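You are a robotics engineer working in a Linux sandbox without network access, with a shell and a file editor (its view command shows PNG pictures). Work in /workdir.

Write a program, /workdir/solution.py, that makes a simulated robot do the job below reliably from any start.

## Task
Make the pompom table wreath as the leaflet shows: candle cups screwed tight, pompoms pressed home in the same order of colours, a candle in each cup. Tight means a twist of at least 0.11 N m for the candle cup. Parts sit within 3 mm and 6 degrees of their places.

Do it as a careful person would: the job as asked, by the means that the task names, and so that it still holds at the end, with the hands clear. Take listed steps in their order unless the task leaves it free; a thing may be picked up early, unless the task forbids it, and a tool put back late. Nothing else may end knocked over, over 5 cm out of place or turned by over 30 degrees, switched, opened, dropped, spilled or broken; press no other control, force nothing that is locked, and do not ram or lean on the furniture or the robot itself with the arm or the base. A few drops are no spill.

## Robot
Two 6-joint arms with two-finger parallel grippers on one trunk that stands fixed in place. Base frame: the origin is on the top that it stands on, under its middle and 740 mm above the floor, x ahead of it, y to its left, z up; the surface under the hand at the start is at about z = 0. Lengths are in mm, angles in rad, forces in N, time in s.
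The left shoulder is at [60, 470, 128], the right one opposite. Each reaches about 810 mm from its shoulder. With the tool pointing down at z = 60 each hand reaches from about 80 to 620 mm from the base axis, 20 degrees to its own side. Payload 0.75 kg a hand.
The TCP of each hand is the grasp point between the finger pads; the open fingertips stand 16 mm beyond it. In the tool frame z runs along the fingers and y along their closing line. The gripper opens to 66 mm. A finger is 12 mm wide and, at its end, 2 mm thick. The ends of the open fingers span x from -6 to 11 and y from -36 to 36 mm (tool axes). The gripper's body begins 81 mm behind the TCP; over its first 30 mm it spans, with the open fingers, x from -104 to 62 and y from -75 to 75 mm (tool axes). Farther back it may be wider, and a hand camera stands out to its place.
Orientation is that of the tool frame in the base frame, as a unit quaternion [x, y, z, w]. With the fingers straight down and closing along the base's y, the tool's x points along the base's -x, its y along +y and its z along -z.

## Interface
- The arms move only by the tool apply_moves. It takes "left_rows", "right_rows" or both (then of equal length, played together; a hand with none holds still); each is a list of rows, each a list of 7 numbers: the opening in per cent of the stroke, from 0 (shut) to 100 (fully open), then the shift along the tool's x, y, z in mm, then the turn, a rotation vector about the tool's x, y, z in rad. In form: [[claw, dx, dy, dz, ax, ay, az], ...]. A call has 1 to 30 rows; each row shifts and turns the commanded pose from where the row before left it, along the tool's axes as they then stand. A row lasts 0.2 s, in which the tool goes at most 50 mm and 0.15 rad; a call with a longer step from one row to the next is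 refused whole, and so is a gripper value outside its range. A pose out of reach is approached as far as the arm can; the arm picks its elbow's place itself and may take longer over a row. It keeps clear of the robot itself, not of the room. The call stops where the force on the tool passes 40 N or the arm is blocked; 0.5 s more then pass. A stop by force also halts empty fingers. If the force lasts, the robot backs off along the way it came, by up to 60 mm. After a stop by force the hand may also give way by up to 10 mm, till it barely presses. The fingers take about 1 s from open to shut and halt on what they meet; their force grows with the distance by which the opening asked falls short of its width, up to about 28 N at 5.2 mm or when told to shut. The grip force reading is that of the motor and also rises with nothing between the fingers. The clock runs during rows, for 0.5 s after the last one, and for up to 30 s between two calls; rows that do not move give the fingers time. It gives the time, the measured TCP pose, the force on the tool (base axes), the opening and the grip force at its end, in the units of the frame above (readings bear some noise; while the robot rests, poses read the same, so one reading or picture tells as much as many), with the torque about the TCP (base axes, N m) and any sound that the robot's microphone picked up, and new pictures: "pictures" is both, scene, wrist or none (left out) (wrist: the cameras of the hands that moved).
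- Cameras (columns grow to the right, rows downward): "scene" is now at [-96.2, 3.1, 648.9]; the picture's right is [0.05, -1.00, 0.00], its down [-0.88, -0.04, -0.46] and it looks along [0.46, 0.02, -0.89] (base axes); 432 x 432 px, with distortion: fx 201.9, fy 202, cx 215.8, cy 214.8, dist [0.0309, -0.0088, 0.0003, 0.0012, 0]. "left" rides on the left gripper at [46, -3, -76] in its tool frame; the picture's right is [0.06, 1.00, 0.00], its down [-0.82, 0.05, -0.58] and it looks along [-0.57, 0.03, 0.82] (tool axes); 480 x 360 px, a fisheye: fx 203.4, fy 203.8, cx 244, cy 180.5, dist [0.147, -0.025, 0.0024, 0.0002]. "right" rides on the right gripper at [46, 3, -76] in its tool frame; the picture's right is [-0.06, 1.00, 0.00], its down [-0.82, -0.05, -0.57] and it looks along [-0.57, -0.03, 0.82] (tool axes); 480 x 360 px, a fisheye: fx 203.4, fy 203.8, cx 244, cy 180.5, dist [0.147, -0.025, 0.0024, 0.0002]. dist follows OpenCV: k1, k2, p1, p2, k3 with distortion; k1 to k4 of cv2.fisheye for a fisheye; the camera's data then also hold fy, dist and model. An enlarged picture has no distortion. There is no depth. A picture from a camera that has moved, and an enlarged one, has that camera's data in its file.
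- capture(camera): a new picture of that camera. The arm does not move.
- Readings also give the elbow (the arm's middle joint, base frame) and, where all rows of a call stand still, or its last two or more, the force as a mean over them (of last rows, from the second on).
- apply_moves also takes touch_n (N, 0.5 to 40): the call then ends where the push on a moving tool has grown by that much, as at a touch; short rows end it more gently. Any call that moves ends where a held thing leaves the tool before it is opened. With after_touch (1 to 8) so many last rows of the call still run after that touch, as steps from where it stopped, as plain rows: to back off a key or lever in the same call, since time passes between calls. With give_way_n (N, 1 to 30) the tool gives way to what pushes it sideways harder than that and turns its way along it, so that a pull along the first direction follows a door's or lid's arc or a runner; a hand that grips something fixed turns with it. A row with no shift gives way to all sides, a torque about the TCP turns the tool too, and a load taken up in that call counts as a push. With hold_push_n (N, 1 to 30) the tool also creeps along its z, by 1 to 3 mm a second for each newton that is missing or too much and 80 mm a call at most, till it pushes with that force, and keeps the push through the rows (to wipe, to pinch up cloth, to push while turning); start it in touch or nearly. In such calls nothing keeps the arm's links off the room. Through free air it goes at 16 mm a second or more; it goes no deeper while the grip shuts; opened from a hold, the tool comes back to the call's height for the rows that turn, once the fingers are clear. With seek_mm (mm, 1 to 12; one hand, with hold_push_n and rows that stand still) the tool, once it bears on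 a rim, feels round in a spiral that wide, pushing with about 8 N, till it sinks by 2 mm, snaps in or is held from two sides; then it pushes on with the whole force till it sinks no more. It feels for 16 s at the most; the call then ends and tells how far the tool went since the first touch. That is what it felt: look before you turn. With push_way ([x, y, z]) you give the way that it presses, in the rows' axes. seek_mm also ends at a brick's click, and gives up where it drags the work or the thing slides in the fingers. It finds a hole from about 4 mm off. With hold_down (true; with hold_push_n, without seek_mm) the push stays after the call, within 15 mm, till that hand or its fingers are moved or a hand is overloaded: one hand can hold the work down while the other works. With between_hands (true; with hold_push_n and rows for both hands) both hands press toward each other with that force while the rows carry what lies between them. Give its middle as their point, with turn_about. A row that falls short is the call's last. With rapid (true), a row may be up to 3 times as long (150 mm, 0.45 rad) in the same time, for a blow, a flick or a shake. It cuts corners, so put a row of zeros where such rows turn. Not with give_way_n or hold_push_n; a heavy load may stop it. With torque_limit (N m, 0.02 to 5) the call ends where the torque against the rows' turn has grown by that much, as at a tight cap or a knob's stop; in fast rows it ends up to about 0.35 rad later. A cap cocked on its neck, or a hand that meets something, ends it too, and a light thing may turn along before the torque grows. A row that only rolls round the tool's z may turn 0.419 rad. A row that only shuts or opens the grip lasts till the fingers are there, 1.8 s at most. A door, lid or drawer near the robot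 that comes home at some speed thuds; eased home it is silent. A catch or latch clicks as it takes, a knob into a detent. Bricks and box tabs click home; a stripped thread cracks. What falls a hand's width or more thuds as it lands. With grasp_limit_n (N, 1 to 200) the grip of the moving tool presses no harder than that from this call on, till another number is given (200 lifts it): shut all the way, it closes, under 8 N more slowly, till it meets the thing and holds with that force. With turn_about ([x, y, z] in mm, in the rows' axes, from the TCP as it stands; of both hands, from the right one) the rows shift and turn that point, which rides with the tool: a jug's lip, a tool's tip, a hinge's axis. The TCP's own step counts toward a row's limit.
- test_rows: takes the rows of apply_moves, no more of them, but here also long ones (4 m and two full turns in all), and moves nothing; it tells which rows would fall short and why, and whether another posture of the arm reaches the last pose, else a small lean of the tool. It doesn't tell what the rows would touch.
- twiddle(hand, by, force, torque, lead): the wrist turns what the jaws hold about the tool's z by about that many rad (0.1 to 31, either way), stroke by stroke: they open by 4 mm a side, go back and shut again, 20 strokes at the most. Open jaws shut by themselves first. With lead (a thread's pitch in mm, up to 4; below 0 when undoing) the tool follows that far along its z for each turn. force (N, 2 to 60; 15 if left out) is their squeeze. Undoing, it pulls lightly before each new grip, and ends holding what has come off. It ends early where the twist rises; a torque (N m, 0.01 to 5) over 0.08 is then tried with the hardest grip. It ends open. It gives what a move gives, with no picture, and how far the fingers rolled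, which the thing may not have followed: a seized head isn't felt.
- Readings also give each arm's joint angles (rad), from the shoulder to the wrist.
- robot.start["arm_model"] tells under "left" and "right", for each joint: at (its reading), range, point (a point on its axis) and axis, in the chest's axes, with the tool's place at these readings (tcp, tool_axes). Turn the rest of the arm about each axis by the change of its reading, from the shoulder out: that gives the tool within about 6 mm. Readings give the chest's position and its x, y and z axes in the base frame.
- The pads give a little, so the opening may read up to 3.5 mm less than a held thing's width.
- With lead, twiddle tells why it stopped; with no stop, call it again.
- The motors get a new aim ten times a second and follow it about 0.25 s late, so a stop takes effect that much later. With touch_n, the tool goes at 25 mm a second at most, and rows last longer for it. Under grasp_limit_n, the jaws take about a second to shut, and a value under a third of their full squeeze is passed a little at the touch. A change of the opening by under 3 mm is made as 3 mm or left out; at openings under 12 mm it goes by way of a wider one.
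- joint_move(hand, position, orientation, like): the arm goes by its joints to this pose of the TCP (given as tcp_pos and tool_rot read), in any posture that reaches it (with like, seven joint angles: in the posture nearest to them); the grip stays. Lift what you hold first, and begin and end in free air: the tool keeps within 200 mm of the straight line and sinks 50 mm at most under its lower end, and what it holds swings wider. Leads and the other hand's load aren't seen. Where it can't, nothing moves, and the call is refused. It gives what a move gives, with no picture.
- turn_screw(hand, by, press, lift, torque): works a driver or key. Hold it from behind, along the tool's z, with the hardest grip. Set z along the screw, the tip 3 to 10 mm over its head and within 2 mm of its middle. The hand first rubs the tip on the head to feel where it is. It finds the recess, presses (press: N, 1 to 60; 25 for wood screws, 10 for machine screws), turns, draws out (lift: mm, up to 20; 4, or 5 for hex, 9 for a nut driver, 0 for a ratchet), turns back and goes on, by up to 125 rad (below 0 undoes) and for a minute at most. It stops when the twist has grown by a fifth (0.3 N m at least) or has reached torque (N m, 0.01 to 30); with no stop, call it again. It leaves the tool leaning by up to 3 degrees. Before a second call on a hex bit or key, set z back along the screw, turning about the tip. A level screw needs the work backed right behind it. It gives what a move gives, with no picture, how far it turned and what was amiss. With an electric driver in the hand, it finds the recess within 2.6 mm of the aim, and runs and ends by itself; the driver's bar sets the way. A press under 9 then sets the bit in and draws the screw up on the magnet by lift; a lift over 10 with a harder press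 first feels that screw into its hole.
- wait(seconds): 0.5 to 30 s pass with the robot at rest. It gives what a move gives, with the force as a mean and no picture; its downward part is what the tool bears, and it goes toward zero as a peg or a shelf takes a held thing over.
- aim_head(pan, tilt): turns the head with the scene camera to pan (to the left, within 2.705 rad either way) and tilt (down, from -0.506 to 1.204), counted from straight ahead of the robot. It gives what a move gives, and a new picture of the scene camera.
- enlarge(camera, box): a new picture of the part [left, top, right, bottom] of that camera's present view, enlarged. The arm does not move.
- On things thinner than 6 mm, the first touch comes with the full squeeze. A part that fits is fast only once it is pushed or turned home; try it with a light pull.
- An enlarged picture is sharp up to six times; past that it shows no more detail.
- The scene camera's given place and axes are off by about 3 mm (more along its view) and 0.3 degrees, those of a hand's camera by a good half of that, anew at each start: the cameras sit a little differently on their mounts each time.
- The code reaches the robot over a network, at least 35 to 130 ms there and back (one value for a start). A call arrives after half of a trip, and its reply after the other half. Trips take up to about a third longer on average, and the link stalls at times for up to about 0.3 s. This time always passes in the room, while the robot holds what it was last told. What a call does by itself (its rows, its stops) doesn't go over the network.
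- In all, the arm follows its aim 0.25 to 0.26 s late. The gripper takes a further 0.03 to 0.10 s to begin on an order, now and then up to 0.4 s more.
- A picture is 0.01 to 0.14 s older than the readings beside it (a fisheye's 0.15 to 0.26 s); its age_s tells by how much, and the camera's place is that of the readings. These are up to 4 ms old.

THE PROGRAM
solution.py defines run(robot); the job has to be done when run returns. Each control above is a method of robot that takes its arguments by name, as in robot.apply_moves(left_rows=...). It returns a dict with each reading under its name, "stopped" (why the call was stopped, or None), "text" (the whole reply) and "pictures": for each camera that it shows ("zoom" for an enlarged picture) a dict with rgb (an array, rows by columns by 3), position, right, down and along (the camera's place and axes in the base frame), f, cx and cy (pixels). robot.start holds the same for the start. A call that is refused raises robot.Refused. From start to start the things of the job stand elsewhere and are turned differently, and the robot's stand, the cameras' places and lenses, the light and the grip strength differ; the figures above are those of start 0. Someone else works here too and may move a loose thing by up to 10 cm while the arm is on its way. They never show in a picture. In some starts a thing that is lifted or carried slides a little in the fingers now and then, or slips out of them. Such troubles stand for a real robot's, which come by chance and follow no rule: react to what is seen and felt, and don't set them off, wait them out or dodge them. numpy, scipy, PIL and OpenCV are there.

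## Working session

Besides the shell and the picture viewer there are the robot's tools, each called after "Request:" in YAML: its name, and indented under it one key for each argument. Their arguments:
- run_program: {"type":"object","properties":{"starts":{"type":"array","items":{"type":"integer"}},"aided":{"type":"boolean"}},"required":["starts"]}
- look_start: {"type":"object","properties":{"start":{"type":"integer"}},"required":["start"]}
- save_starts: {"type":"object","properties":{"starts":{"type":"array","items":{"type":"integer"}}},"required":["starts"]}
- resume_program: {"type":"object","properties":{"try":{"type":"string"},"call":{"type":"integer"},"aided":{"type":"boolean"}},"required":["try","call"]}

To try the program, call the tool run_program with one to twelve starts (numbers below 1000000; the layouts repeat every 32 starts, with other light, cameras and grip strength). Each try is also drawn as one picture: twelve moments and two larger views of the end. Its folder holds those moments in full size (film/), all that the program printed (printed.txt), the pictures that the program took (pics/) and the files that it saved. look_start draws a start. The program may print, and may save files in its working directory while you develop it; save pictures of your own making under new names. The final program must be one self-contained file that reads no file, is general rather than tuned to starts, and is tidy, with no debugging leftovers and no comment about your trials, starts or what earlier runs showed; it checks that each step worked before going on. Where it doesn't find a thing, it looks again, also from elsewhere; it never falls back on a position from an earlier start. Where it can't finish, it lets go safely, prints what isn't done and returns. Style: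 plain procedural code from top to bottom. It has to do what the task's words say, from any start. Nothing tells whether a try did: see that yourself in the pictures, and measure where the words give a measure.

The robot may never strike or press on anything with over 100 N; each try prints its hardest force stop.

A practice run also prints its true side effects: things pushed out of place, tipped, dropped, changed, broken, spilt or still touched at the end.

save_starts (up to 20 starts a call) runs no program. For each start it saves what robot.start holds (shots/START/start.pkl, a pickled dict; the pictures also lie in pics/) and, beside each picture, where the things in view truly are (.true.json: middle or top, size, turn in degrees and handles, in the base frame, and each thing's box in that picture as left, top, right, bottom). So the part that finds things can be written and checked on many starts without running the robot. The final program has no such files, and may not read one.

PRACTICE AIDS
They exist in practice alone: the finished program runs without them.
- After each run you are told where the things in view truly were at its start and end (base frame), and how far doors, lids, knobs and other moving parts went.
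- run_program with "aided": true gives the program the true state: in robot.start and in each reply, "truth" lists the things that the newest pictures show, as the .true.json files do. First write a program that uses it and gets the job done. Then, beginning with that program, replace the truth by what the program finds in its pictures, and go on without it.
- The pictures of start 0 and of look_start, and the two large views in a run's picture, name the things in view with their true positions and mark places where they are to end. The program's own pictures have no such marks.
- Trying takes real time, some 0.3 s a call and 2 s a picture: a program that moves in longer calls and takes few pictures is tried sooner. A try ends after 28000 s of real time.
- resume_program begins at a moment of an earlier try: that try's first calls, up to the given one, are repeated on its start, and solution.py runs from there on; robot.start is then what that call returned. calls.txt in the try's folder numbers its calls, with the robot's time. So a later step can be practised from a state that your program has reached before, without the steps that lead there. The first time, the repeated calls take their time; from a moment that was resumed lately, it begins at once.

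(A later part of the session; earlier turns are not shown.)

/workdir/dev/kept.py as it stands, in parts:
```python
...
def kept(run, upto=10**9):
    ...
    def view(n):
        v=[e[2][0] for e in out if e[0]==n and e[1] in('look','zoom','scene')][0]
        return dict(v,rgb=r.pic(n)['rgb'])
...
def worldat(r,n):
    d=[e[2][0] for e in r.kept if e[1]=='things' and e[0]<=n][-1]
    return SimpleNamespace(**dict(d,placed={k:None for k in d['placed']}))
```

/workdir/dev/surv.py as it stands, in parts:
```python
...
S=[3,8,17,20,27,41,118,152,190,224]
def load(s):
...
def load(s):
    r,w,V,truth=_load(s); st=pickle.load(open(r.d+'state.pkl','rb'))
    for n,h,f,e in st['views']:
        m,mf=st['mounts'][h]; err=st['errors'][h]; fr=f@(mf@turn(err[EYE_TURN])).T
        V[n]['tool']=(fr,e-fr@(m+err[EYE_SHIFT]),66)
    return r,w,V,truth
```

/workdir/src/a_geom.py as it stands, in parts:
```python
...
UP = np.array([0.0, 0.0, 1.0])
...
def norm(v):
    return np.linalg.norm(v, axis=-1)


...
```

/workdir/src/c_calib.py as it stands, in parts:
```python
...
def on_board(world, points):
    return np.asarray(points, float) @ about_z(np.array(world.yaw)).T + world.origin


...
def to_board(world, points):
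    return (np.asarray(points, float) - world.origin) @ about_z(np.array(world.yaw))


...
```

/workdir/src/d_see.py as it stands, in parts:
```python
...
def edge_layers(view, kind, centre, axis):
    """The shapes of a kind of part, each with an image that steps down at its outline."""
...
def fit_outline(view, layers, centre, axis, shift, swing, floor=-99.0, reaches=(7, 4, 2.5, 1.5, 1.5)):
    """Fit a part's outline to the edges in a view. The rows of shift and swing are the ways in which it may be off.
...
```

```bash
cd /workdir; cat src/g_act.py; cat dev/logwrap.py; cat mk.sh; cat dev/mode_split.py dev/mode_all.py
```

```text
# ---------------------------------------------------------------------------------------------------------------------
# The work itself.

THREAD = 6 * np.pi
TIGHT = 0.26
LAST_ROLL = 2.9


def choose_pick(world, things, place):
    """The best plan to pick up one of these things, with less and less room to spare; None if there is none."""
    for world.least_gap in (0.0, -2.5, -5.0):
        plans = []
        for thing in things:
            for arm in world.arms.values():
                if thing.centre[1] * SIDE[arm.hand] > -110:
                    plan = plan_pick(world, arm, thing, place)
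                    plan.cost += 12 * (arm.hand != hand_for(world, place, arm.hand)) + 3 * (thing.clarity < 1.0)
                    plan.cost += 4 * sum(norm(thing.centre - spot) < 20 for spot in world.failures)
                    plans.append(plan)
        best = min(plans, key=lambda plan: plan.cost, default=None)
        if best is not None and np.isfinite(best.cost):
            return best
    return None


def pick_up(world, plan, place):
    """Look from above till the plan suits what is seen, then go down, grip and lift."""
    arm, thing = take_turn(world, plan.arm.hand), plan.thing
    world.failures.append(thing.centre.copy())
    for _ in range(4):
        dbg("PICK", arm.hand, describe(world, thing), plan.cost, plan.direct, slant_of(plan.load.axis), world.least_gap)
        arm.claw = claw_for(OPENING[thing.kind] + world.least_gap)
        travel(world, arm, plan.frame, plan.tcp + HOVER[thing.kind] * UP)
        thing = look_again(world, arm, thing)
        plan = plan_pick(world, arm, thing, place)
        if not np.isfinite(plan.cost):
            raise Trouble(f"the {thing.kind} part can't be gripped where it lies")
        hover = joints_for(arm, plan.frame, plan.tcp + HOVER[thing.kind] * UP)
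        if np.abs(hover - arm.q).max() < 0.45 and norm((plan.tcp - tool_pose(arm)[1])[:2]) < 25:
            break
    if np.abs(hover - arm.q).max() > 0.02:
        travel(world, arm, plan.frame, plan.tcp + HOVER[thing.kind] * UP)
    go_straight(arm, plan.frame, plan.tcp + UP, 0.4)
    fine_tune(arm, plan.frame, plan.tcp, plan.load.centre, 1.2)
    frame, tcp = tool_pose(arm)
    set_claw(arm, 0)
    dbg("grip", arm.width, plan.direct, slant_of(plan.load.axis), tcp - plan.tcp)
    if abs(arm.width - WIDTH[thing.kind]) > 4.5:
        raise Trouble(f"the grip missed the {thing.kind} part")
    forget(world, thing)
    arm.load = make_thing(thing.kind, frame.T @ (thing.centre - tcp) * [1, 0, 1], plan.load.axis)
    arm.misses = 0
    world.failures.pop()
    rise(arm, 27, 0.25)
    rise(arm, 35)


def fetch(world, kind, place):
    """Pick up a part of this kind, or a neighbour that is in its way."""
    if missing(world, kind) > 0 and world.sweeps < 6:
        world.sweeps += 1
        sweep(world, kind)
    wanted = [thing for thing in world.things if thing.kind == kind]
    plan = choose_pick(world, wanted, place)
    if plan is None:
        plan = choose_pick(world, [thing for thing in world.things if thing.kind != "candle" and
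                                   any(0 < norm(thing.centre - other.centre) < 85 for other in wanted)], 0)
    if plan is None:
        raise Trouble(f"no {kind} part is in reach")
    pick_up(world, plan, place if plan.thing.kind == kind else 0)


def let_go(arm, height):
    set_claw(arm, arm.width + 14)
    arm.load = None
    rise(arm, height)


def put_down(world, arm, place):
    world.least_gap = -2.5
    plan = plan_rest(world, arm, arm.load, place)
    if not np.isfinite(plan.cost):
        raise Trouble("no place to put the part down")
    dbg("REST", plan.cost, describe(world, plan.goal))
    travel(world, arm, plan.frame, plan.tcp + 60 * UP)
    go_straight(arm, plan.frame, plan.tcp + 8 * UP, 0.5)
    push_along(arm, plan.frame, np.zeros(3), [plan.tcp + z * UP for z in (5, 2, 0, -1, -1)], [0, 0, 0, 1, 1.5])
    plan.goal.clarity = 1.0
    world.things.append(plan.goal)
    let_go(arm, 60)


def find_mouth(world, view, kind, place):
    """Where the hole, stud or cup for this part is, as a hand's view shows it."""
    mouth = on_ring(world.ring, PLACES[place])
    if kind in COLOURS and HOLES.index(place) in view["holes"]:
        return at_height(view, view["holes"][HOLES.index(place)], RING_TOP)
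    if kind == "cup" and sum(hole < len(HOLES) for hole in view["holes"]) >= 2:
        return mouth + 10 * UP
    if kind == "candle":
        cup = seat_of(world, "cup", place)
        layers = [("rim", colour_map(view, "rim", cup.centre))]
        centre, _, share = fit_outline(view, layers, cup.centre, cup.axis, np.diag([8, 8, 0.1]), [])
        dbg("rim", share, centre - cup.centre)
        if share > 0.45:
            world.ring = world.ring + np.r_[(centre - cup.centre)[:2], 0]
            return centre + 15.5 * UP
    raise Trouble(f"the place for the {kind} part isn't where it was")


def feel_in(arm, frame, mouth):
    """Set the load's end on a mouth and feel round in growing circles; gives where it sank in, or None."""
    end = end_of(arm.load)
    go_straight(arm, frame, mouth - frame @ end + 4 * UP, 0.15)
    fine_tune(arm, frame, mouth - frame @ end + 3 * UP, end)
    push_along(arm, frame, end, [mouth + z * UP for z in (1.5, 0, -1, -1, -1, -1)], [0, 0, 1, 3, 5, 7])
    for radius in (2.3, 3.4, 4.5, None):
        dbg("feel", place_of(arm, end) - mouth, arm.reply[arm.hand + "_force"])
        if place_of(arm, end)[2] < mouth[2] - 4.5:
            return np.r_[place_of(arm, end)[:2], mouth[2]]
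        if radius:
            circle = [[radius * np.cos(a), radius * np.sin(a), -1] for a in np.linspace(0, 2 * np.pi, 10)]
            push_along(arm, frame, end, mouth + np.array(circle + [[0, 0, -1]] * 3), [3.5] * 11 + [6, 7])
    return None


def deliver(world, arm, place):
    """Bring the load to its place and let it in; a load that is badly held is put down instead."""
    kind, world.least_gap = arm.load.kind, -2.5
    plan = plan_delivery(world, arm, arm.load, place)
    if np.isfinite(plan.cost) and arm.misses < 2:
        show_load(world, arm, plan)
        arm.misses += 0 if measure_load(world, arm) else 2
        if kind == "cup" and np.isfinite(grip_cost(kind, arm.load.axis)):
            arm.load.axis = UP.copy()
        plan = plan_delivery(world, arm, arm.load, place)
    if not np.isfinite(plan.cost) or arm.misses >= 2:
        return put_down(world, arm, place)
    dbg("DELIVER", arm.hand, kind, place, plan.cost)
    travel(world, arm, plan.frame, plan.tcp + {"cup": 28, "candle": 65}.get(kind, 32) * UP)
    mouth = find_mouth(world, look(world, arm), kind, place)
    dbg("mouth", mouth - on_ring(world.ring, PLACES[place]), describe(world, load_in_room(arm)), true_near(world, load_in_room(arm).centre), plan.frame[:2, 0])
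    arm.snapped, arm.misses = False, arm.misses + 1
    ring_touched(world)
    spot, end = feel_in(arm, plan.frame, mouth), end_of(arm.load)
    if spot is not None:
        depth, least = {"cup": (7, 5.5), "candle": (21, 16)}.get(kind, (11, 6.5))
        push_along(arm, plan.frame, end, [spot - z * UP for z in np.linspace(6, depth, 4)] + [spot - depth * UP] * 2, [2, 2, 3, 3, 4, 4])
        dbg("in", place_of(arm, end) - mouth)
        if place_of(arm, end)[2] < mouth[2] - least:
            world.placed[kind, place], arm.load = arm, None
            return fasten(world, kind, place, True)
    rise(arm, 28, 0.15)
    rise(arm, 25)


def screw_tight(arm):
    """Screw the gripped cup down in strokes of the wrist, the last part in small steps, till its twist is high."""
    side, cup = SIDE[arm.hand], tool_pose(arm)[1] * [1, 1, 0] + (RING_TOP + 23) * UP
    turned, twist, snug, wary = 0.0, 0.0, 0.0, 0.0
    while turned < THREAD + 9:
        room = LAST_ROLL + side * arm.q[5]
        if room < 0.25:
            set_claw(arm, 46)
            roll(arm, room - 2 * LAST_ROLL)
            frame = tool_pose(arm)[0]
            fine_tune(arm, turn(np.cross(frame[:, 2], -UP)) @ frame, cup)
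            set_claw(arm, 0)
            if abs(arm.width - WIDTH["cup"]) > 4.5:
                raise Trouble("the grip missed the cup")
            continue
        before = arm.q[5]
        if twist < 0.11 and wary <= turned < THREAD - 1.3:
            roll(arm, min(room, THREAD - 1 - turned), 1.0, torque_limit=0.12)
        else:
            roll(arm, 0.22 if twist < 0.11 else 0.1 if twist < 0.17 else 0.06, 1.0)
        turned += side * (before - arm.q[5])
        twist = arm.reply[arm.hand + "_ft_torque"][2]
        wary = turned + 1.2 if arm.reply["stopped"] else wary
        snug += side * (before - arm.q[5]) * (twist > 0.17)
        dbg("screw", turned, twist, arm.reply["stopped"] and "stop", place_of(arm, np.zeros(3)) - cup)
        if twist > TIGHT or snug > 0.6:
            return True
    return False


def press_home(world, arm, kind, place):
    """Press a pompom that stands in its hole down with the fingertips till it snaps in."""
    view, seat = look(world, arm), seat_of(world, kind, place)
    centre, _, share = fit_outline(view, edge_layers(view, kind, seat.centre, seat.axis), seat.centre, seat.axis, np.diag([8, 8, 3]), [])
    dbg("stands", share, centre - seat.centre, arm.snapped, true_near(world, centre))
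    if share < 0.3 or norm((centre - seat.centre)[:2]) > 9:
        return False
    frames = tool_frame(np.arange(0, 6.2, 0.26)[:, None], [0.2, 0.45, 0.7]).reshape(-1, 3, 3)
    tip, top = np.array([7.0, 0.0, 16.0]), seat.centre + BALL * UP
    others = [thing for thing in all_things(world) if norm(thing.centre - seat.centre) > 1]
    costs = pose_costs(world, arm, frames, top - frames @ tip, 1 + frames[:, 2, 2], 13, 18, others)
    frame = frames[costs.argmin()]
    arm.claw = claw_for(13)
    travel(world, arm, frame, top - frame @ tip + 18 * UP)
    fine_tune(arm, frame, top - frame @ tip + 10 * UP, tip, 1.5, 1)
    push_along(arm, frame, tip, [top + z * UP for z in (7, 4, 2, 0, 0, 0, 0, 0)], [0, 0, 1, 4, 9, 14, 17, 17])
    for force in (24, 30):
        dbg("press", place_of(arm, tip) - top, arm.reply[arm.hand + "_force"], arm.snapped)
        if not arm.snapped:
            push_along(arm, frame, tip, [top] * 3, [force - 3, force, force])
    push_along(arm, frame, tip, [top + z * UP for z in (0, 0, 3, 10, 22)], [10, 3, 0, 0, 0])
    return arm.snapped


def fasten(world, kind, place, in_hand):
    """Finish a part that is at its place, still in the hand or left there before."""
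    arm = take_turn(world, world.placed[kind, place].hand)
    seat = seat_of(world, kind, place)
    if kind == "cup":
        if not in_hand:
            plan = plan_put(world, arm, make_thing(kind, 6.5 * UP, UP), seat, 28)
            arm.claw = claw_for(48)
            travel(world, arm, plan.frame, plan.tcp + 45 * UP)
            look(world, arm)
            go_straight(arm, plan.frame, seat_of(world, kind, place).centre + 8 * UP, 0.3)
            set_claw(arm, 0)
        worked = abs(arm.width - WIDTH[kind]) < 4.5 and screw_tight(arm)
        let_go(arm, 55)
        ring_touched(world)
        look(world, arm)
    elif kind == "candle":
        worked = True
        let_go(arm, 100)
    else:
        if in_hand:
            let_go(arm, 50)
        else:
            look_from_above(world, arm, seat.centre)
        worked = press_home(world, arm, kind, place)
    dbg("FASTENED", kind, place, worked, arm.reply["clock"])
    if not worked:
        del world.placed[kind, place]
        raise Trouble(f"the {kind} part didn't go home")
    world.done.add((kind, place))


def ring_in_reach(world, place):
    """Slide the ring a little by its band if a hand can't stand upright over this stud."""
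    arm, frame = world.arms[hand_for(world, place, None)], tool_frame(0)
    if joints_for(arm, frame, on_ring(world.ring, PLACES[place]) + 22 * UP)[2] > STRAIGHT_ELBOW + 0.41:
        return
    shifts = [np.array([x, y, a]) for x in range(-24, 1, 4) for y in range(-24, 25, 4) for a in np.arange(-0.2, 0.21, 0.05)]
    shoulders = np.array([shoulder_of(hand_for(world, stud, None)) for stud in STUDS])

    def strain(shift):
        spans = norm((on_ring(home + shift, PLACES[STUDS]) - shoulders)[:, :2])
        return 6 * max(spans.max() - 562, 0) ** 2 + norm(shift * [1, 1, 120]) ** 2

    home = np.r_[world.origin[:2], world.yaw]
    goal = home + min(shifts, key=strain)
    angles = np.repeat(np.arange(0, 6.2, 0.196), 2)
    grips = np.c_[RING_RADIUS * np.cos(angles), RING_RADIUS * np.sin(angles), np.full(len(angles), RING_TOP + 2)]
    headings = angles + np.resize([np.pi / 2, -np.pi / 2], len(angles))
    take_turn(world, arm.hand)
    world.least_gap = 0.0
    costs = posture_cost(arm, joints_for(arm, tool_frame(headings + goal[2]), on_ring(goal, grips)))
    costs = pose_costs(world, arm, tool_frame(headings + world.ring[2]), on_ring(world.ring, grips), costs, STROKE, 60, all_things(world))
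    if not np.isfinite(costs.min()):
        raise Trouble("the ring can't be gripped")
    grip, heading = grips[costs.argmin()], headings[costs.argmin()]
    dbg("DRAG", world.ring - home, goal - home, grip)
    arm.claw = 100.0
    travel(world, arm, tool_frame(heading + world.ring[2]), on_ring(world.ring, grip) + 60 * UP)
    look(world, arm)
    go_straight(arm, tool_frame(heading + world.ring[2]), on_ring(world.ring, grip), 0.3)
    set_claw(arm, 0)
    rings = np.linspace(world.ring, goal, 12)
    follow(arm, joints_for(arm, tool_frame(heading + rings[:, 2]), np.array([on_ring(ring, grip) for ring in rings])), 0.12)
    world.ring, world.ring_spread = goal, np.diag([4.0, 4.0, 0.04]) ** 2
    let_go(arm, 70)
    look(world, arm)
    dbg("dragged", world.ring - home)


def work_on(world, kind, place):
    """Do the next thing toward having a part at this place."""
    holder = next((arm for arm in world.arms.values() if arm.load is not None), None)
    if (kind, place) in world.placed:
        fasten(world, kind, place, False)
    elif holder is None:
        if kind == "cup":
            ring_in_reach(world, place)
        fetch(world, kind, place)
    elif holder.load.kind == kind:
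        deliver(world, holder, place)
    else:
        put_down(world, holder, 0)


def back_off(world):
    """After trouble, free the hands and lift them; one that still holds its part keeps it."""
    for arm in world.arms.values():
        if arm.load is not None:
            set_claw(arm, 0)
            if abs(arm.width - WIDTH[arm.load.kind]) > 6:
                arm.load = None
        if arm.load is None and arm.claw == 0:
            set_claw(arm, max(arm.width + 14, 30))
        if not arm.parked and tool_pose(arm)[1][2] < 170:
            rise(arm, min(180 - tool_pose(arm)[1][2], 90), 0.3)


def check_candles(world):
    """Strike out the candles that the scene camera doesn't show standing in their cups."""
    for arm in world.arms.values():
        park(world, arm)
    for place in STUDS:
        candle = seat_of(world, "candle", place)
        wood = on_board(world, [-2, np.sign(PLACES[place, 1]) * 205, RACK_TOP])
        if ("candle", place) in world.done:
            view = zoom_scene(world, np.concatenate([point + 30 * DIRECTIONS[::100] for point in (candle.centre, wood)]))
            if not shows_candle(view, candle, wood):
                world.done.remove(("candle", place))
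                del world.placed["candle", place]
                world.upset = True


def keep_at(world, done, action, *arguments, tries=16):
    """Repeat an action till it is done, taking stock anew after any trouble."""
    for _ in range(tries):
        if done():
            return
        try:
            if world.upset:
                back_off(world)
                survey(world)
                world.upset = False
            action(world, *arguments)
        except (Trouble, world.robot.Refused) as trouble:
            dbg("TROUBLE", trouble)
            print("Trouble:", str(trouble)[:90])
            world.upset = True


def set_up(robot):
    """Clear the view, find the board and the parts, and let both arms learn their errors."""
    world = SimpleNamespace(robot=robot, arms={hand: make_arm(robot, hand) for hand in ("right", "left")}, things=[],
                            placed={}, done=set(), failures=[], sweeps=0, least_gap=0.0, upset=False)
    for arm in world.arms.values():
        sync_aim(arm)
        follow(arm, np.linspace(arm.q, joints_for(arm, *park_pose(arm)), 20))
        arm.parked = True
    if not any(find_board(world) for _ in range(3)):
        return None
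    survey(world)
    for arm in world.arms.values():
        calibrate(world, arm)
    return world


def run(robot):
    world = set_up(robot)
    if world is None:
        print("Not done: the ring was not found.")
        return
    dbg(dev_steps(world))
    for kind, places in STEPS.items():
        for place in places:
            keep_at(world, lambda: (kind, place) in world.done, work_on, kind, place)
    check_candles(world)
    left = [f"{kind} at place {place}" for kind, places in STEPS.items() for place in places if (kind, place) not in world.done]
    print("Not done: " + ", ".join(left) if left else "The wreath is done.")

import pickle as _pk, time as _tm, traceback as _tb
class _Log:
    def __init__(s, robot):
        s.r = robot; s.start = robot.start; s.Refused = robot.Refused; s.n = 0; s.truth = robot.start.get('truth') or []
        s.f = open('log.pkl', 'wb'); s.t0 = _tm.time(); s._put('start', {}, robot.start)
    def _put(s, name, kw, r):
        d = {k: v for k, v in r.items() if k != 'pictures'}
        d['pictures'] = {c: {a: b for a, b in p.items() if a != 'rgb'} for c, p in r.get('pictures', {}).items()}
        _pk.dump((s.n, name, kw, d, _tm.time() - s.t0), s.f); s.f.flush()
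    def __getattr__(s, name):
        def call(**kw):
            try:
                r = getattr(s.r, name)(**kw)
            except s.Refused as e:
                s.n += 1; s._put(name, kw, {'refused': str(e)}); raise
            s.n += 1; s._put(name, kw, r)
            if r.get('truth'): s.truth = r['truth']
            return r
        return call
_txt = None
def dbg(*a):
    global _txt
    if _txt is None: _txt = open('dbg.txt', 'w')
    import numpy as _np
    a = [_np.round(x, 2).tolist() if isinstance(x, _np.ndarray) else round(float(x), 3) if isinstance(x, (float, _np.floating)) else x for x in a]
    print(f'[{_L.n}]', *a, file=_txt, flush=True)
_kf = None
def keep(tag, *items):
    global _kf
    if _kf is None: _kf = open('keep.pkl', 'wb')
    out = []
    for x in items:
        if isinstance(x, dict): x = {k: v for k, v in x.items() if k not in ('rgb', 'covered')}
        elif hasattr(x, 'arms'): x = dict(origin=x.origin, yaw=x.yaw, ring=x.ring, things=x.things, placed=list(x.placed))
        out.append(x)
    _pk.dump((_L.n, tag, out), _kf); _kf.flush()
def describe(world, t):
    c = to_board(world, t.centre); T = np.degrees(np.arccos(np.clip(-t.axis[2], -1, 1)))
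    return f"{t.kind[:3]}({c[0]:.1f},{c[1]:.1f},{c[2]:.1f}" + (f" T{T:.0f}/{np.degrees(np.arctan2(t.axis[1], t.axis[0])):.0f}" if T > 1 else "") + f" c{t.clarity:.1f})"
def true_near(world, p):
    if not _L.start.get('truth'): return ''
    cy = max(t['centre'][1] for t in _L.start['truth'] if 'battery' in t['name']) - 365
    c = to_board(world, p)
    ts = [(np.array(t['centre']) - [384, cy, 0], t) for t in _L.truth]
    q, t = min(ts, key=lambda x: norm(x[0] - c))
    return f"TRUE({q[0]:.0f},{q[1]:.0f},{q[2]:.0f} T{t['tilt']}/{t['yaw']+90:.0f})" if norm(q - c) < 30 else ''
def dev_steps(world):
    f = _L.start['pictures']['scene']['f']
    for kind in list(STEPS):
        if DEV_SKIP(f, kind):
            for place in STEPS[kind]: world.done.add((kind, place))
    return f
_run = run
def run(robot):
    global _L
    _L = _Log(robot)
    try:
        _run(_L)
    except Exception:
        dbg(_tb.format_exc()); print(_tb.format_exc()[-90:])
    dbg('real time', _tm.time() - _L.t0)
#!/bin/bash
# usage: mk.sh extra files...
cat src/*.py "$@" dev/logwrap.py > solution.py
def DEV_SKIP(f, kind):
    return (kind in COLOURS) == (f in (201.9, 208.0))
def DEV_SKIP(f, kind):
    return False
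```

```bash
cd /workdir; cat dev/kept.py dev/pics.py dev/show.sh; ls runs; ls runs/015_start2 | head; du -sh runs; df -h . | tail -1; W=260 dev/show.sh 015_start2 1 90 | head -40
```

```text
exec(open('/workdir/dev/surv.py').read())
def keep(*a): pass
def kept(run, upto=10**9):
    r=Run(run); out=[]; f=open(r.d+'keep.pkl','rb')
    while True:
        try: e=pickle.load(f)
        except EOFError: break
        if e[0]>upto: break
        out.append(e)
    r.kept=out
    def view(n):
        v=[e[2][0] for e in out if e[0]==n and e[1] in('look','zoom','scene')][0]
        return dict(v,rgb=r.pic(n)['rgb'])
    r.view=view
    return r
def worldat(r,n):
    d=[e[2][0] for e in r.kept if e[1]=='things' and e[0]<=n][-1]
    return SimpleNamespace(**dict(d,placed={k:None for k in d['placed']}))
# pics.py run n n n ...
exec(open('/workdir/dev/kept.py').read())
import sys
r=kept(sys.argv[1]); ims=[]; ns=[int(a) for a in sys.argv[2:]]
for n in ns:
    v=r.view(n); th=[e[2][0] for e in r.kept if e[0]==n and e[1]=='load']
    ims.append(draw(v,th,1))
montage(ims,min(4,len(ims)),labels=ns)
#!/bin/bash
# show.sh rundir [from] [to]
grep -v "\] learn\|\] survey\|ring match${X:+\\|$X}" runs/$1/dbg.txt | sed -n "${2:-1},${3:-\$}p" | sed -e 's/, /,/g' -e 's/\.0\b//g' | cut -c1-${W:-170}
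003_start0
004_start0
005_start0
005_start1
005_start6
006_start1
007_start1
008_start1
009_start0
009_start32
010_start0
010_start64
011_start0
011_start1
011_start2
011_start6
012_start0
012_start1
012_start2
013_start118
013_start12
013_start152
013_start17
013_start190
013_start20
013_start224
013_start27
013_start3
013_start41
013_start79
013_start8
014_start0
014_start1
014_start2
014_start6
015_start1
015_start2
calls.txt
dbg.txt
film
film.png
keep.pkl
log.pkl
pics
printed.txt
solution.py
1.3G	runs
/dev/vda        252G  2.8G   79G   4% /
[8] board [395.54,20.49,0] 0.003 17 0.255 0.703 [0.13,0.5,0.05,6.18,-1.86,3.83]
[35] calib right [-0.16,0.12,0.02,-0.45,-0.1,0.97] [2.24,0.4,-1.78] [10.26,0.78,0.66]
[51] calib left [-1.55,0.74,-0.53,3.08,1.9,0.2] [0.48,0.57,-0.57] [13.15,1.84,0.09]
[52] 219.9
[52] PICK left gre(-106.6,182.1,48.6 T67/-177 c2) 0.42 True 40 0
[56] refine 1 gre(-107.5,181.6,48.6 T28/171 c2) TRUE(-108,182,42 T0/-88)
[59] grip 38.8 True 24 [0.07,-0.66,0.07]
[63] load green 1 [2.64,0,3.09] [4.19,0.49,-3.25]
[63]   axis 0 24 0 18.508 -0.022
[63] TROUBLE no place to put the part down
[87] TROUBLE no place to put the part down
[110] TROUBLE no place to put the part down
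[133] TROUBLE no place to put the part down
[156] TROUBLE no place to put the part down
[179] TROUBLE no place to put the part down
[202] TROUBLE no place to put the part down
[225] TROUBLE no place to put the part down
[248] TROUBLE no place to put the part down
[271] TROUBLE no place to put the part down
[294] TROUBLE no place to put the part down
[317] TROUBLE no place to put the part down
[340] TROUBLE no place to put the part down
[363] TROUBLE no place to put the part down
[386] TROUBLE no place to put the part down
[409] TROUBLE no place to put the part down
[432] TROUBLE no place to put the part down
[455] TROUBLE no place to put the part down
[478] TROUBLE no place to put the part down
[501] TROUBLE no place to put the part down
[524] TROUBLE no place to put the part down
[547] TROUBLE no place to put the part down
[570] TROUBLE no place to put the part down
[593] TROUBLE no place to put the part down
[616] TROUBLE no place to put the part down
[639] TROUBLE no place to put the part down
[662] TROUBLE no place to put the part down
[685] TROUBLE no place to put the part down
[708] TROUBLE no place to put the part down
[731] TROUBLE no place to put the part down
[754] TROUBLE no place to put the part down
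```

```bash
cd /workdir; cat dev/surv.py | head -50; cat > t6.py <<'EOF'
exec(open('/workdir/dev/kept.py').read())
r=kept('015_start2',70)
for e in r.kept:
    if e[0]>=50: print(e[0],e[1])
f=open('runs/015_start2/log.pkl','rb')
for i in range(66):
    n,name,kw,d,t=pickle.load(f)
    if n>=55:
        tr=[x for x in (d.get('truth') or []) if 'green' in x['name']]
        print(n,name,d.get('left_tcp_pos'),d.get('left_gripper_width'),[(x['centre'],x['tilt'],x['size']) for x in tr if x['centre'][1]>100])
v=r.view(63); fr,tcp,w=v['tool']; print(fr,tcp,v['eye'],v['f'])
EOF
python3 t6.py; python3 dev/pics.py 015_start2 56 63
```

```text
import sys; sys.path.insert(0,'/workdir/dev')
from util import *
import glob
def dbg(*a): pass
for f in sorted(glob.glob('/workdir/src/*.py')): exec(compile(open(f).read(), f, 'exec'))
S=[3,8,17,20,27,41,118,152,190,224]
def load(s):
    r=Run(f'013_start{s}'); st=pickle.load(open(r.d+'state.pkl','rb'))
    world=SimpleNamespace(origin=st['origin'],yaw=st['yaw'],ring=st['ring'],scene_error=st['scene_error'])
    world.scene=scene_view(world,r.pic(5))
    V={n:scene_view(world,r.pic(n)) for n in (6,7,8,21,22,23,24,25)}
    for n,h,f,e in st['views']: V[n]=dict(r.pic(n),frame=f,eye=e)
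    cy=r.by[0][3]['truth']; cy=[t['centre'][1] for t in cy if 'battery' in t['name']]; cy=max(cy)-365
    world.true_origin=np.array([384,cy,0.])
    def truth(n):
        out=[]
        for t in r.by[n][3]['truth']:
            t=dict(t); t['c']=on_board(world,np.array(t['centre'])-world.true_origin); out.append(t)
        return out
    return r,world,V,truth
def true_things(truth,n):
    out=[]
    for t in truth(n):
        T=np.radians(t['tilt']); az=np.radians(t['yaw']+90); d=np.array([np.sin(T)*np.cos(az),np.sin(T)*np.sin(az),-np.cos(T)])
        if 'pompom' in t['name']: out.append(make_thing('ball',t['c']-8*d,d))
        elif 'cup' in t['name']: out.append(make_thing('cup',t['c'],d))
        else: out.append(make_thing('candle',t['c']-12.5*UP,d))
    return out
def draw(v,things,k=2):
    im=cv2.resize(v['rgb'],None,fx=k,fy=k,interpolation=cv2.INTER_CUBIC)
    for t in things:
        P=lambda p:np.round((project(v,p)+0.5)*k*8-4).astype(np.int32)
        cv2.polylines(im,[P(outline(v,SHAPES[t.kind],t.centre,t.axis))],True,(0,255,255) if t.kind!='silver' else (255,0,255),1,cv2.LINE_AA,3)
        if t.kind in COLOURS and t.axis[2]>-0.999: cv2.polylines(im,[P(outline(v,SHAPES['peg'],t.centre,t.axis))],True,(0,255,255),1,cv2.LINE_AA,3)
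        if hasattr(t,'score'): cv2.putText(im,f'{t.score:.2f} {t.share:.2f}',tuple(int(x) for x in P(t.centre)//8-[30,0]),0,0.45,(255,255,0),1)
    return im
_load=load
def load(s):
    r,w,V,truth=_load(s); st=pickle.load(open(r.d+'state.pkl','rb'))
    for n,h,f,e in st['views']:
        m,mf=st['mounts'][h]; err=st['errors'][h]; fr=f@(mf@turn(err[EYE_TURN])).T
        V[n]['tool']=(fr,e-fr@(m+err[EYE_SHIFT]),66)
    return r,w,V,truth
51 look
55 look
56 zoom
63 zoom
63 load
67 scene
68 scene
69 scene
70 scene
55 capture None None []
56 enlarge None None []
57 apply_moves [280.4, 195.2, 118.3] 57.0 []
58 apply_moves [279.8, 194.5, 51.9] 57.0 []
59 apply_moves [278.9, 194.1, 50.3] 38.8 []
60 apply_moves [278.4, 195.6, 77.1] 38.8 []
61 apply_moves [278.3, 197.0, 112.3] 38.8 []
62 apply_moves [267.9, 49.7, 150.7] 38.8 []
63 enlarge None None []
64 apply_moves [267.9, 49.4, 151.0] 38.8 []
65 apply_moves [268.8, 51.0, 185.1] 38.8 []
[[-8.71164405e-01  3.10844814e-01  3.80063258e-01]
 [ 2.84727147e-01  9.50460578e-01 -1.24720253e-01]
 [-4.00003788e-01 -4.37518234e-04 -9.16513381e-01]] [283.68538418  60.34100029 144.99017481] [212.73909046  81.68625961 196.08861061] 578.2
```

View /workdir/v/m.png

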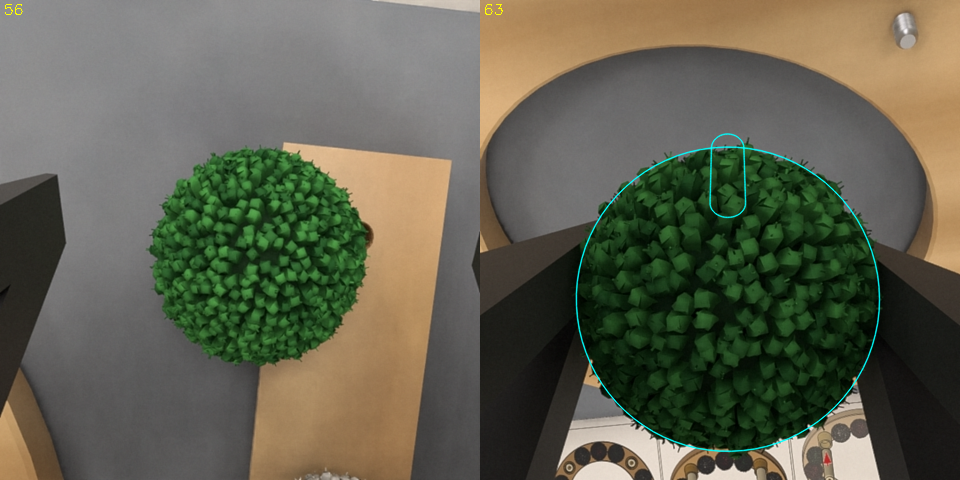

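```bash
cd /workdir; cat > t6.py <<'EOF'
exec(open('/workdir/dev/kept.py').read())
r=kept('015_start2',70)
f=open('runs/015_start2/log.pkl','rb')
for i in range(66):
    n,name,kw,d,t=pickle.load(f)
    if n in(55,56,63):
        tr=[x for x in (d.get('truth') or []) if 'pompom' in x['name']]
        print(n,name,[(x['name'],x['centre'],x['tilt'],x['size']) for x in tr if x['centre'][1]>30 and x['centre'][0]<320])
w=worldat(r,60); print(w.origin,w.yaw)
for n,c0 in((56,on_board(w,[-107.5,181.6,48.6])),(63,None)):
    v=r.view(n); fr,tcp,_=v['tool']
    if c0 is None: c0=tcp+fr@[4,0.5,-3]
    c,_,sh=fit_outline(v,edge_layers(v,'green',c0,-UP),c0,-UP,12*np.eye(3),[])
    print(n,to_board(w,c),sh,norm(c-v['eye']),v['f'],fr.T@(c-tcp), 'eye',to_board(w,v['eye']))
EOF
python3 t6.py; grep -l pompom runs/0*/printed.txt | head; ls runs/010_start0 runs/009_start0/pics | head -50
```

```text
55 capture [('wreath pompom', [198.0, 302.0, 24.0], 113, [43.0, 43.0, 59.0]), ('wreath pompom', [276.0, 202.0, 42.0], 0, [43.0, 43.0, 59.0])]
56 enlarge [('wreath pompom', [198.0, 302.0, 24.0], 113, [43.0, 43.0, 59.0]), ('wreath pompom', [276.0, 202.0, 42.0], 0, [43.0, 43.0, 59.0])]
63 enlarge [('wreath pompom', [198.0, 302.0, 24.0], 113, [43.0, 43.0, 59.0]), ('wreath pompom', [273.0, 62.0, 137.0], 29, [43.0, 43.0, 59.0])]
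[395.54413382  20.49269916   0.        ] 0.0026098850650780967
56 [-107.63802806  181.62645853   54.68418954] 1.0 149.68799033847256 730.1 [-24.27247069  -1.08689542  54.9291813 ] eye [-110.28196446  181.09237344  204.3478752 ]
63 [-116.54390789   42.34442809  146.41055164] 1.0 84.91596515700965 578.2 [ 4.23338682  0.59202765 -3.39766628] eye [-182.64471279   61.67045165  196.08861061]
runs/003_start0/printed.txt
runs/009_start0/pics:
000_left.json
000_left.png
000_right.json
000_right.png
000_scene.json
000_scene.png
006_scene.json
006_scene.png
007_zoom.json
007_zoom.png
008_zoom.json
008_zoom.png
009_zoom.json
009_zoom.png
010_left.json
010_left.png
011_left.json
011_left.png
013_left.json
013_left.png
014_left.json
014_left.png
016_left.json
016_left.png
019_right.json
019_right.png
020_right.json
020_right.png
022_right.json
022_right.png
023_right.json
023_right.png
025_right.json
025_right.png
029_left.json
029_left.png
033_left.json
033_left.png
035_left.json
035_left.png
037_left.json
037_left.png
038_left.json
038_left.png
044_zoom.json
044_zoom.png
049_zoom.json
049_zoom.png
052_zoom.json
```

```bash
cd /workdir; cat > dev/times.py <<'EOF'
import pickle,sys,collections
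for run in sys.argv[1:]:
    f=open(f'/workdir/runs/{run}/log.pkl','rb'); t0=0; c0=0; S=collections.defaultdict(lambda:[0,0,0])
    while True:
        try: n,name,kw,d,t=pickle.load(f)
        except EOFError: break
        c=d.get('clock',c0); s=S[name]; s[0]+=1; s[1]+=t-t0; s[2]+=c-c0; t0=t; c0=c
    print(run,{k:(v[0],round(v[1]),round(v[2])) for k,v in S.items()},round(t0),c0)
EOF
python3 dev/times.py 015_start1 015_start2 014_start0 013_start3 013_start224; ls shots | tr '\n' ' '; cat dev/layouts.py; cat t3.py; cat dev/util.py
```

```text
015_start1 {'start': (1, 0, 0), 'joint_move': (2, 2, 2), 'apply_moves': (252, 1004, 462), 'capture': (31, 59, 0), 'enlarge': (33, 57, 0), 'wait': (30, 42, 33)} 1165 495.7
015_start2 {'start': (1, 0, 0), 'joint_move': (2, 2, 2), 'apply_moves': (402, 652, 1284), 'capture': (12, 27, 0), 'enlarge': (4008, 6224, 0), 'wait': (11, 16, 12)} 6922 1297.4
014_start0 {'start': (1, 0, 0), 'joint_move': (2, 2, 2), 'apply_moves': (3, 10, 11), 'capture': (2, 5, 0), 'enlarge': (19, 37, 0)} 54 12.5
013_start3 {'start': (1, 0, 0), 'joint_move': (2, 2, 2), 'apply_moves': (24, 111, 76), 'capture': (1, 1, 0), 'enlarge': (8, 10, 0)} 124 77.7
013_start224 {'start': (1, 0, 0), 'joint_move': (2, 1, 2), 'apply_moves': (24, 108, 74), 'capture': (1, 1, 0), 'enlarge': (8, 10, 0)} 121 76.0
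0 1 10 11 12 13 14 15 16 17 18 19 2 20 21 22 23 24 25 26 27 28 29 3 30 31 4 5 6 7 8 9 import json,glob,pickle,numpy as np
def layout(i):
    th={}
    for f in glob.glob(f'/workdir/shots/{i}/pics/*.true.json'):
        for t in json.load(open(f))['things']:
            th[(t['name'],tuple(t['centre']))]=t
    th=list(th.values())
    cy=max(t['centre'][1] for t in th if 'battery' in t['name'])-365
    return cy,th
# static planner test
exec(open('dev/surv.py').read())
from layouts import layout
import time,sys
def keep(*a): pass
def mkarm(h): return SimpleNamespace(hand=h,error=np.zeros(24),q=solve_joints(h,tool_frame(0),np.array([330,520*SIDE[h],250.])),parked=True,load=None,width=66,claw=100)
rng=np.random.default_rng(0)
for i in map(int,sys.argv[1:]):
    cy,th=layout(i)
    w=SimpleNamespace(origin=np.array([384,cy,0.]),yaw=0.,ring=np.array([384,cy,0.]),placed=set(),things=[],least_gap=0.)
    if cy>50: w.ring+=[-15,-20,-0.15]
    for t in th:
        T=np.radians(t['tilt']); az=np.radians(t['yaw']+90); d=np.array([np.sin(T)*np.cos(az),np.sin(T)*np.sin(az),-np.cos(T)]); c=np.array(t['centre'])
        w.things.append(make_thing('green',c-8*d,d) if 'pompom' in t['name'] else make_thing('cup',c,d) if 'cup' in t['name'] else make_thing('candle',c-9.5*UP,d))
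    arms={h:mkarm(h) for h in SIDE}; out=[]; t0=time.time()
    for kind,places in STEPS.items():
        for place in sorted(places,key=lambda p:-abs(PLACES[p,1])):
            k='green' if kind in COLOURS else kind
            c=[t for t in w.things if t.kind==k]
            if not c:
                w.placed.add((kind,place)); h=hand_for(w,place,'left'); w.placed.remove((kind,place))
                out.append('s%.0f'%plan_delivery(w,arms[h],make_thing(kind,[2.5,0,3],[.53,0,.848]),place).cost); w.placed.add((kind,place)); continue
            c2=[t for t in c if t.centre[1]*PLACES[place,1]>=-1e-3] or c
            t=c2[0]; a=arms['left' if t.centre[1]>0 else 'right']
            p=plan_pick(w,a,t,place)
            if not np.isfinite(p.cost):
                w.least_gap=-4; p=plan_pick(w,a,t,place); w.least_gap=0; out.append(f'!!{kind}{t.centre.round()-w.origin}')
            out.append(f'{k[:2]}{p.cost:.0f}'+('' if getattr(p,'direct',1) else '*'))
            w.things=[x for x in w.things if x is not t]; w.placed.add((kind,place))
    print(i,f'{time.time()-t0:.0f}s',*out)
import pickle, glob, json, numpy as np, cv2
from PIL import Image
def lastrun(k=1): return sorted(glob.glob('/workdir/runs/*/'))[-k]
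def rundir(n): return glob.glob(f'/workdir/runs/{n:03d}_*/')[0]
def loadlog(d):
    out=[]; f=open(d+'log.pkl','rb')
    while True:
        try: out.append(pickle.load(f))
        except EOFError: return out
def pic(d,n,c):
    p=json.load(open(f'{d}pics/{n:03d}_{c}.json'))
    p={k:(np.array(v) if isinstance(v,list) else v) for k,v in p.items()}
    p['rgb']=np.array(Image.open(f'{d}pics/{n:03d}_{c}.png').convert('RGB'))
    return p
def montage(ims,cols,path='/workdir/v/m.png',size=None,labels=None):
    ims=[np.asarray(i) for i in ims]
    ims=[np.dstack([i]*3) if i.ndim==2 else i for i in ims]
    if size: ims=[cv2.resize(i,size,interpolation=cv2.INTER_AREA if i.shape[1]>size[0] else cv2.INTER_CUBIC) for i in ims]
    h=max(i.shape[0] for i in ims); w=max(i.shape[1] for i in ims)
    W=np.zeros((h*((len(ims)+cols-1)//cols),w*cols,3),np.uint8)
    for k,i in enumerate(ims):
        i=np.ascontiguousarray(i).astype(np.uint8).copy()
        if labels: cv2.putText(i,str(labels[k]),(3,14),0,0.5,(255,255,0),1)
        W[(k//cols)*h:(k//cols)*h+i.shape[0],(k%cols)*w:(k%cols)*w+i.shape[1]]=i
    Image.fromarray(W).save(path)
class Run:
    def __init__(s,d):
        if not d.startswith('/'): d='/workdir/runs/'+d
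        d=d.rstrip('/')+'/'; s.d=d; s.log=loadlog(d)
        pre=sorted({int(f.split('/')[-1].split('_')[0]) for f in glob.glob(d+'pics/*.png')})
        withp=[e[0] for e in s.log if e[3].get('pictures')]
        s.pre=dict(zip(withp,pre)); s.by={e[0]:e for e in s.log}
        if len(withp)!=len(pre): print('picture count differs',len(withp),len(pre))
    def pic(s,n,c=None):
        ps=s.by[n][3]['pictures']; c=c or list(ps)[0]
        p=dict(ps[c]); p['rgb']=np.array(Image.open(glob.glob(f'{s.d}pics/{s.pre[n]:03d}_{c}.png')[0]).convert('RGB')); return p
    def pics(s,cam=None): return [(n,c) for n in s.pre for c in s.by[n][3]['pictures'] if cam is None or c==cam]
```

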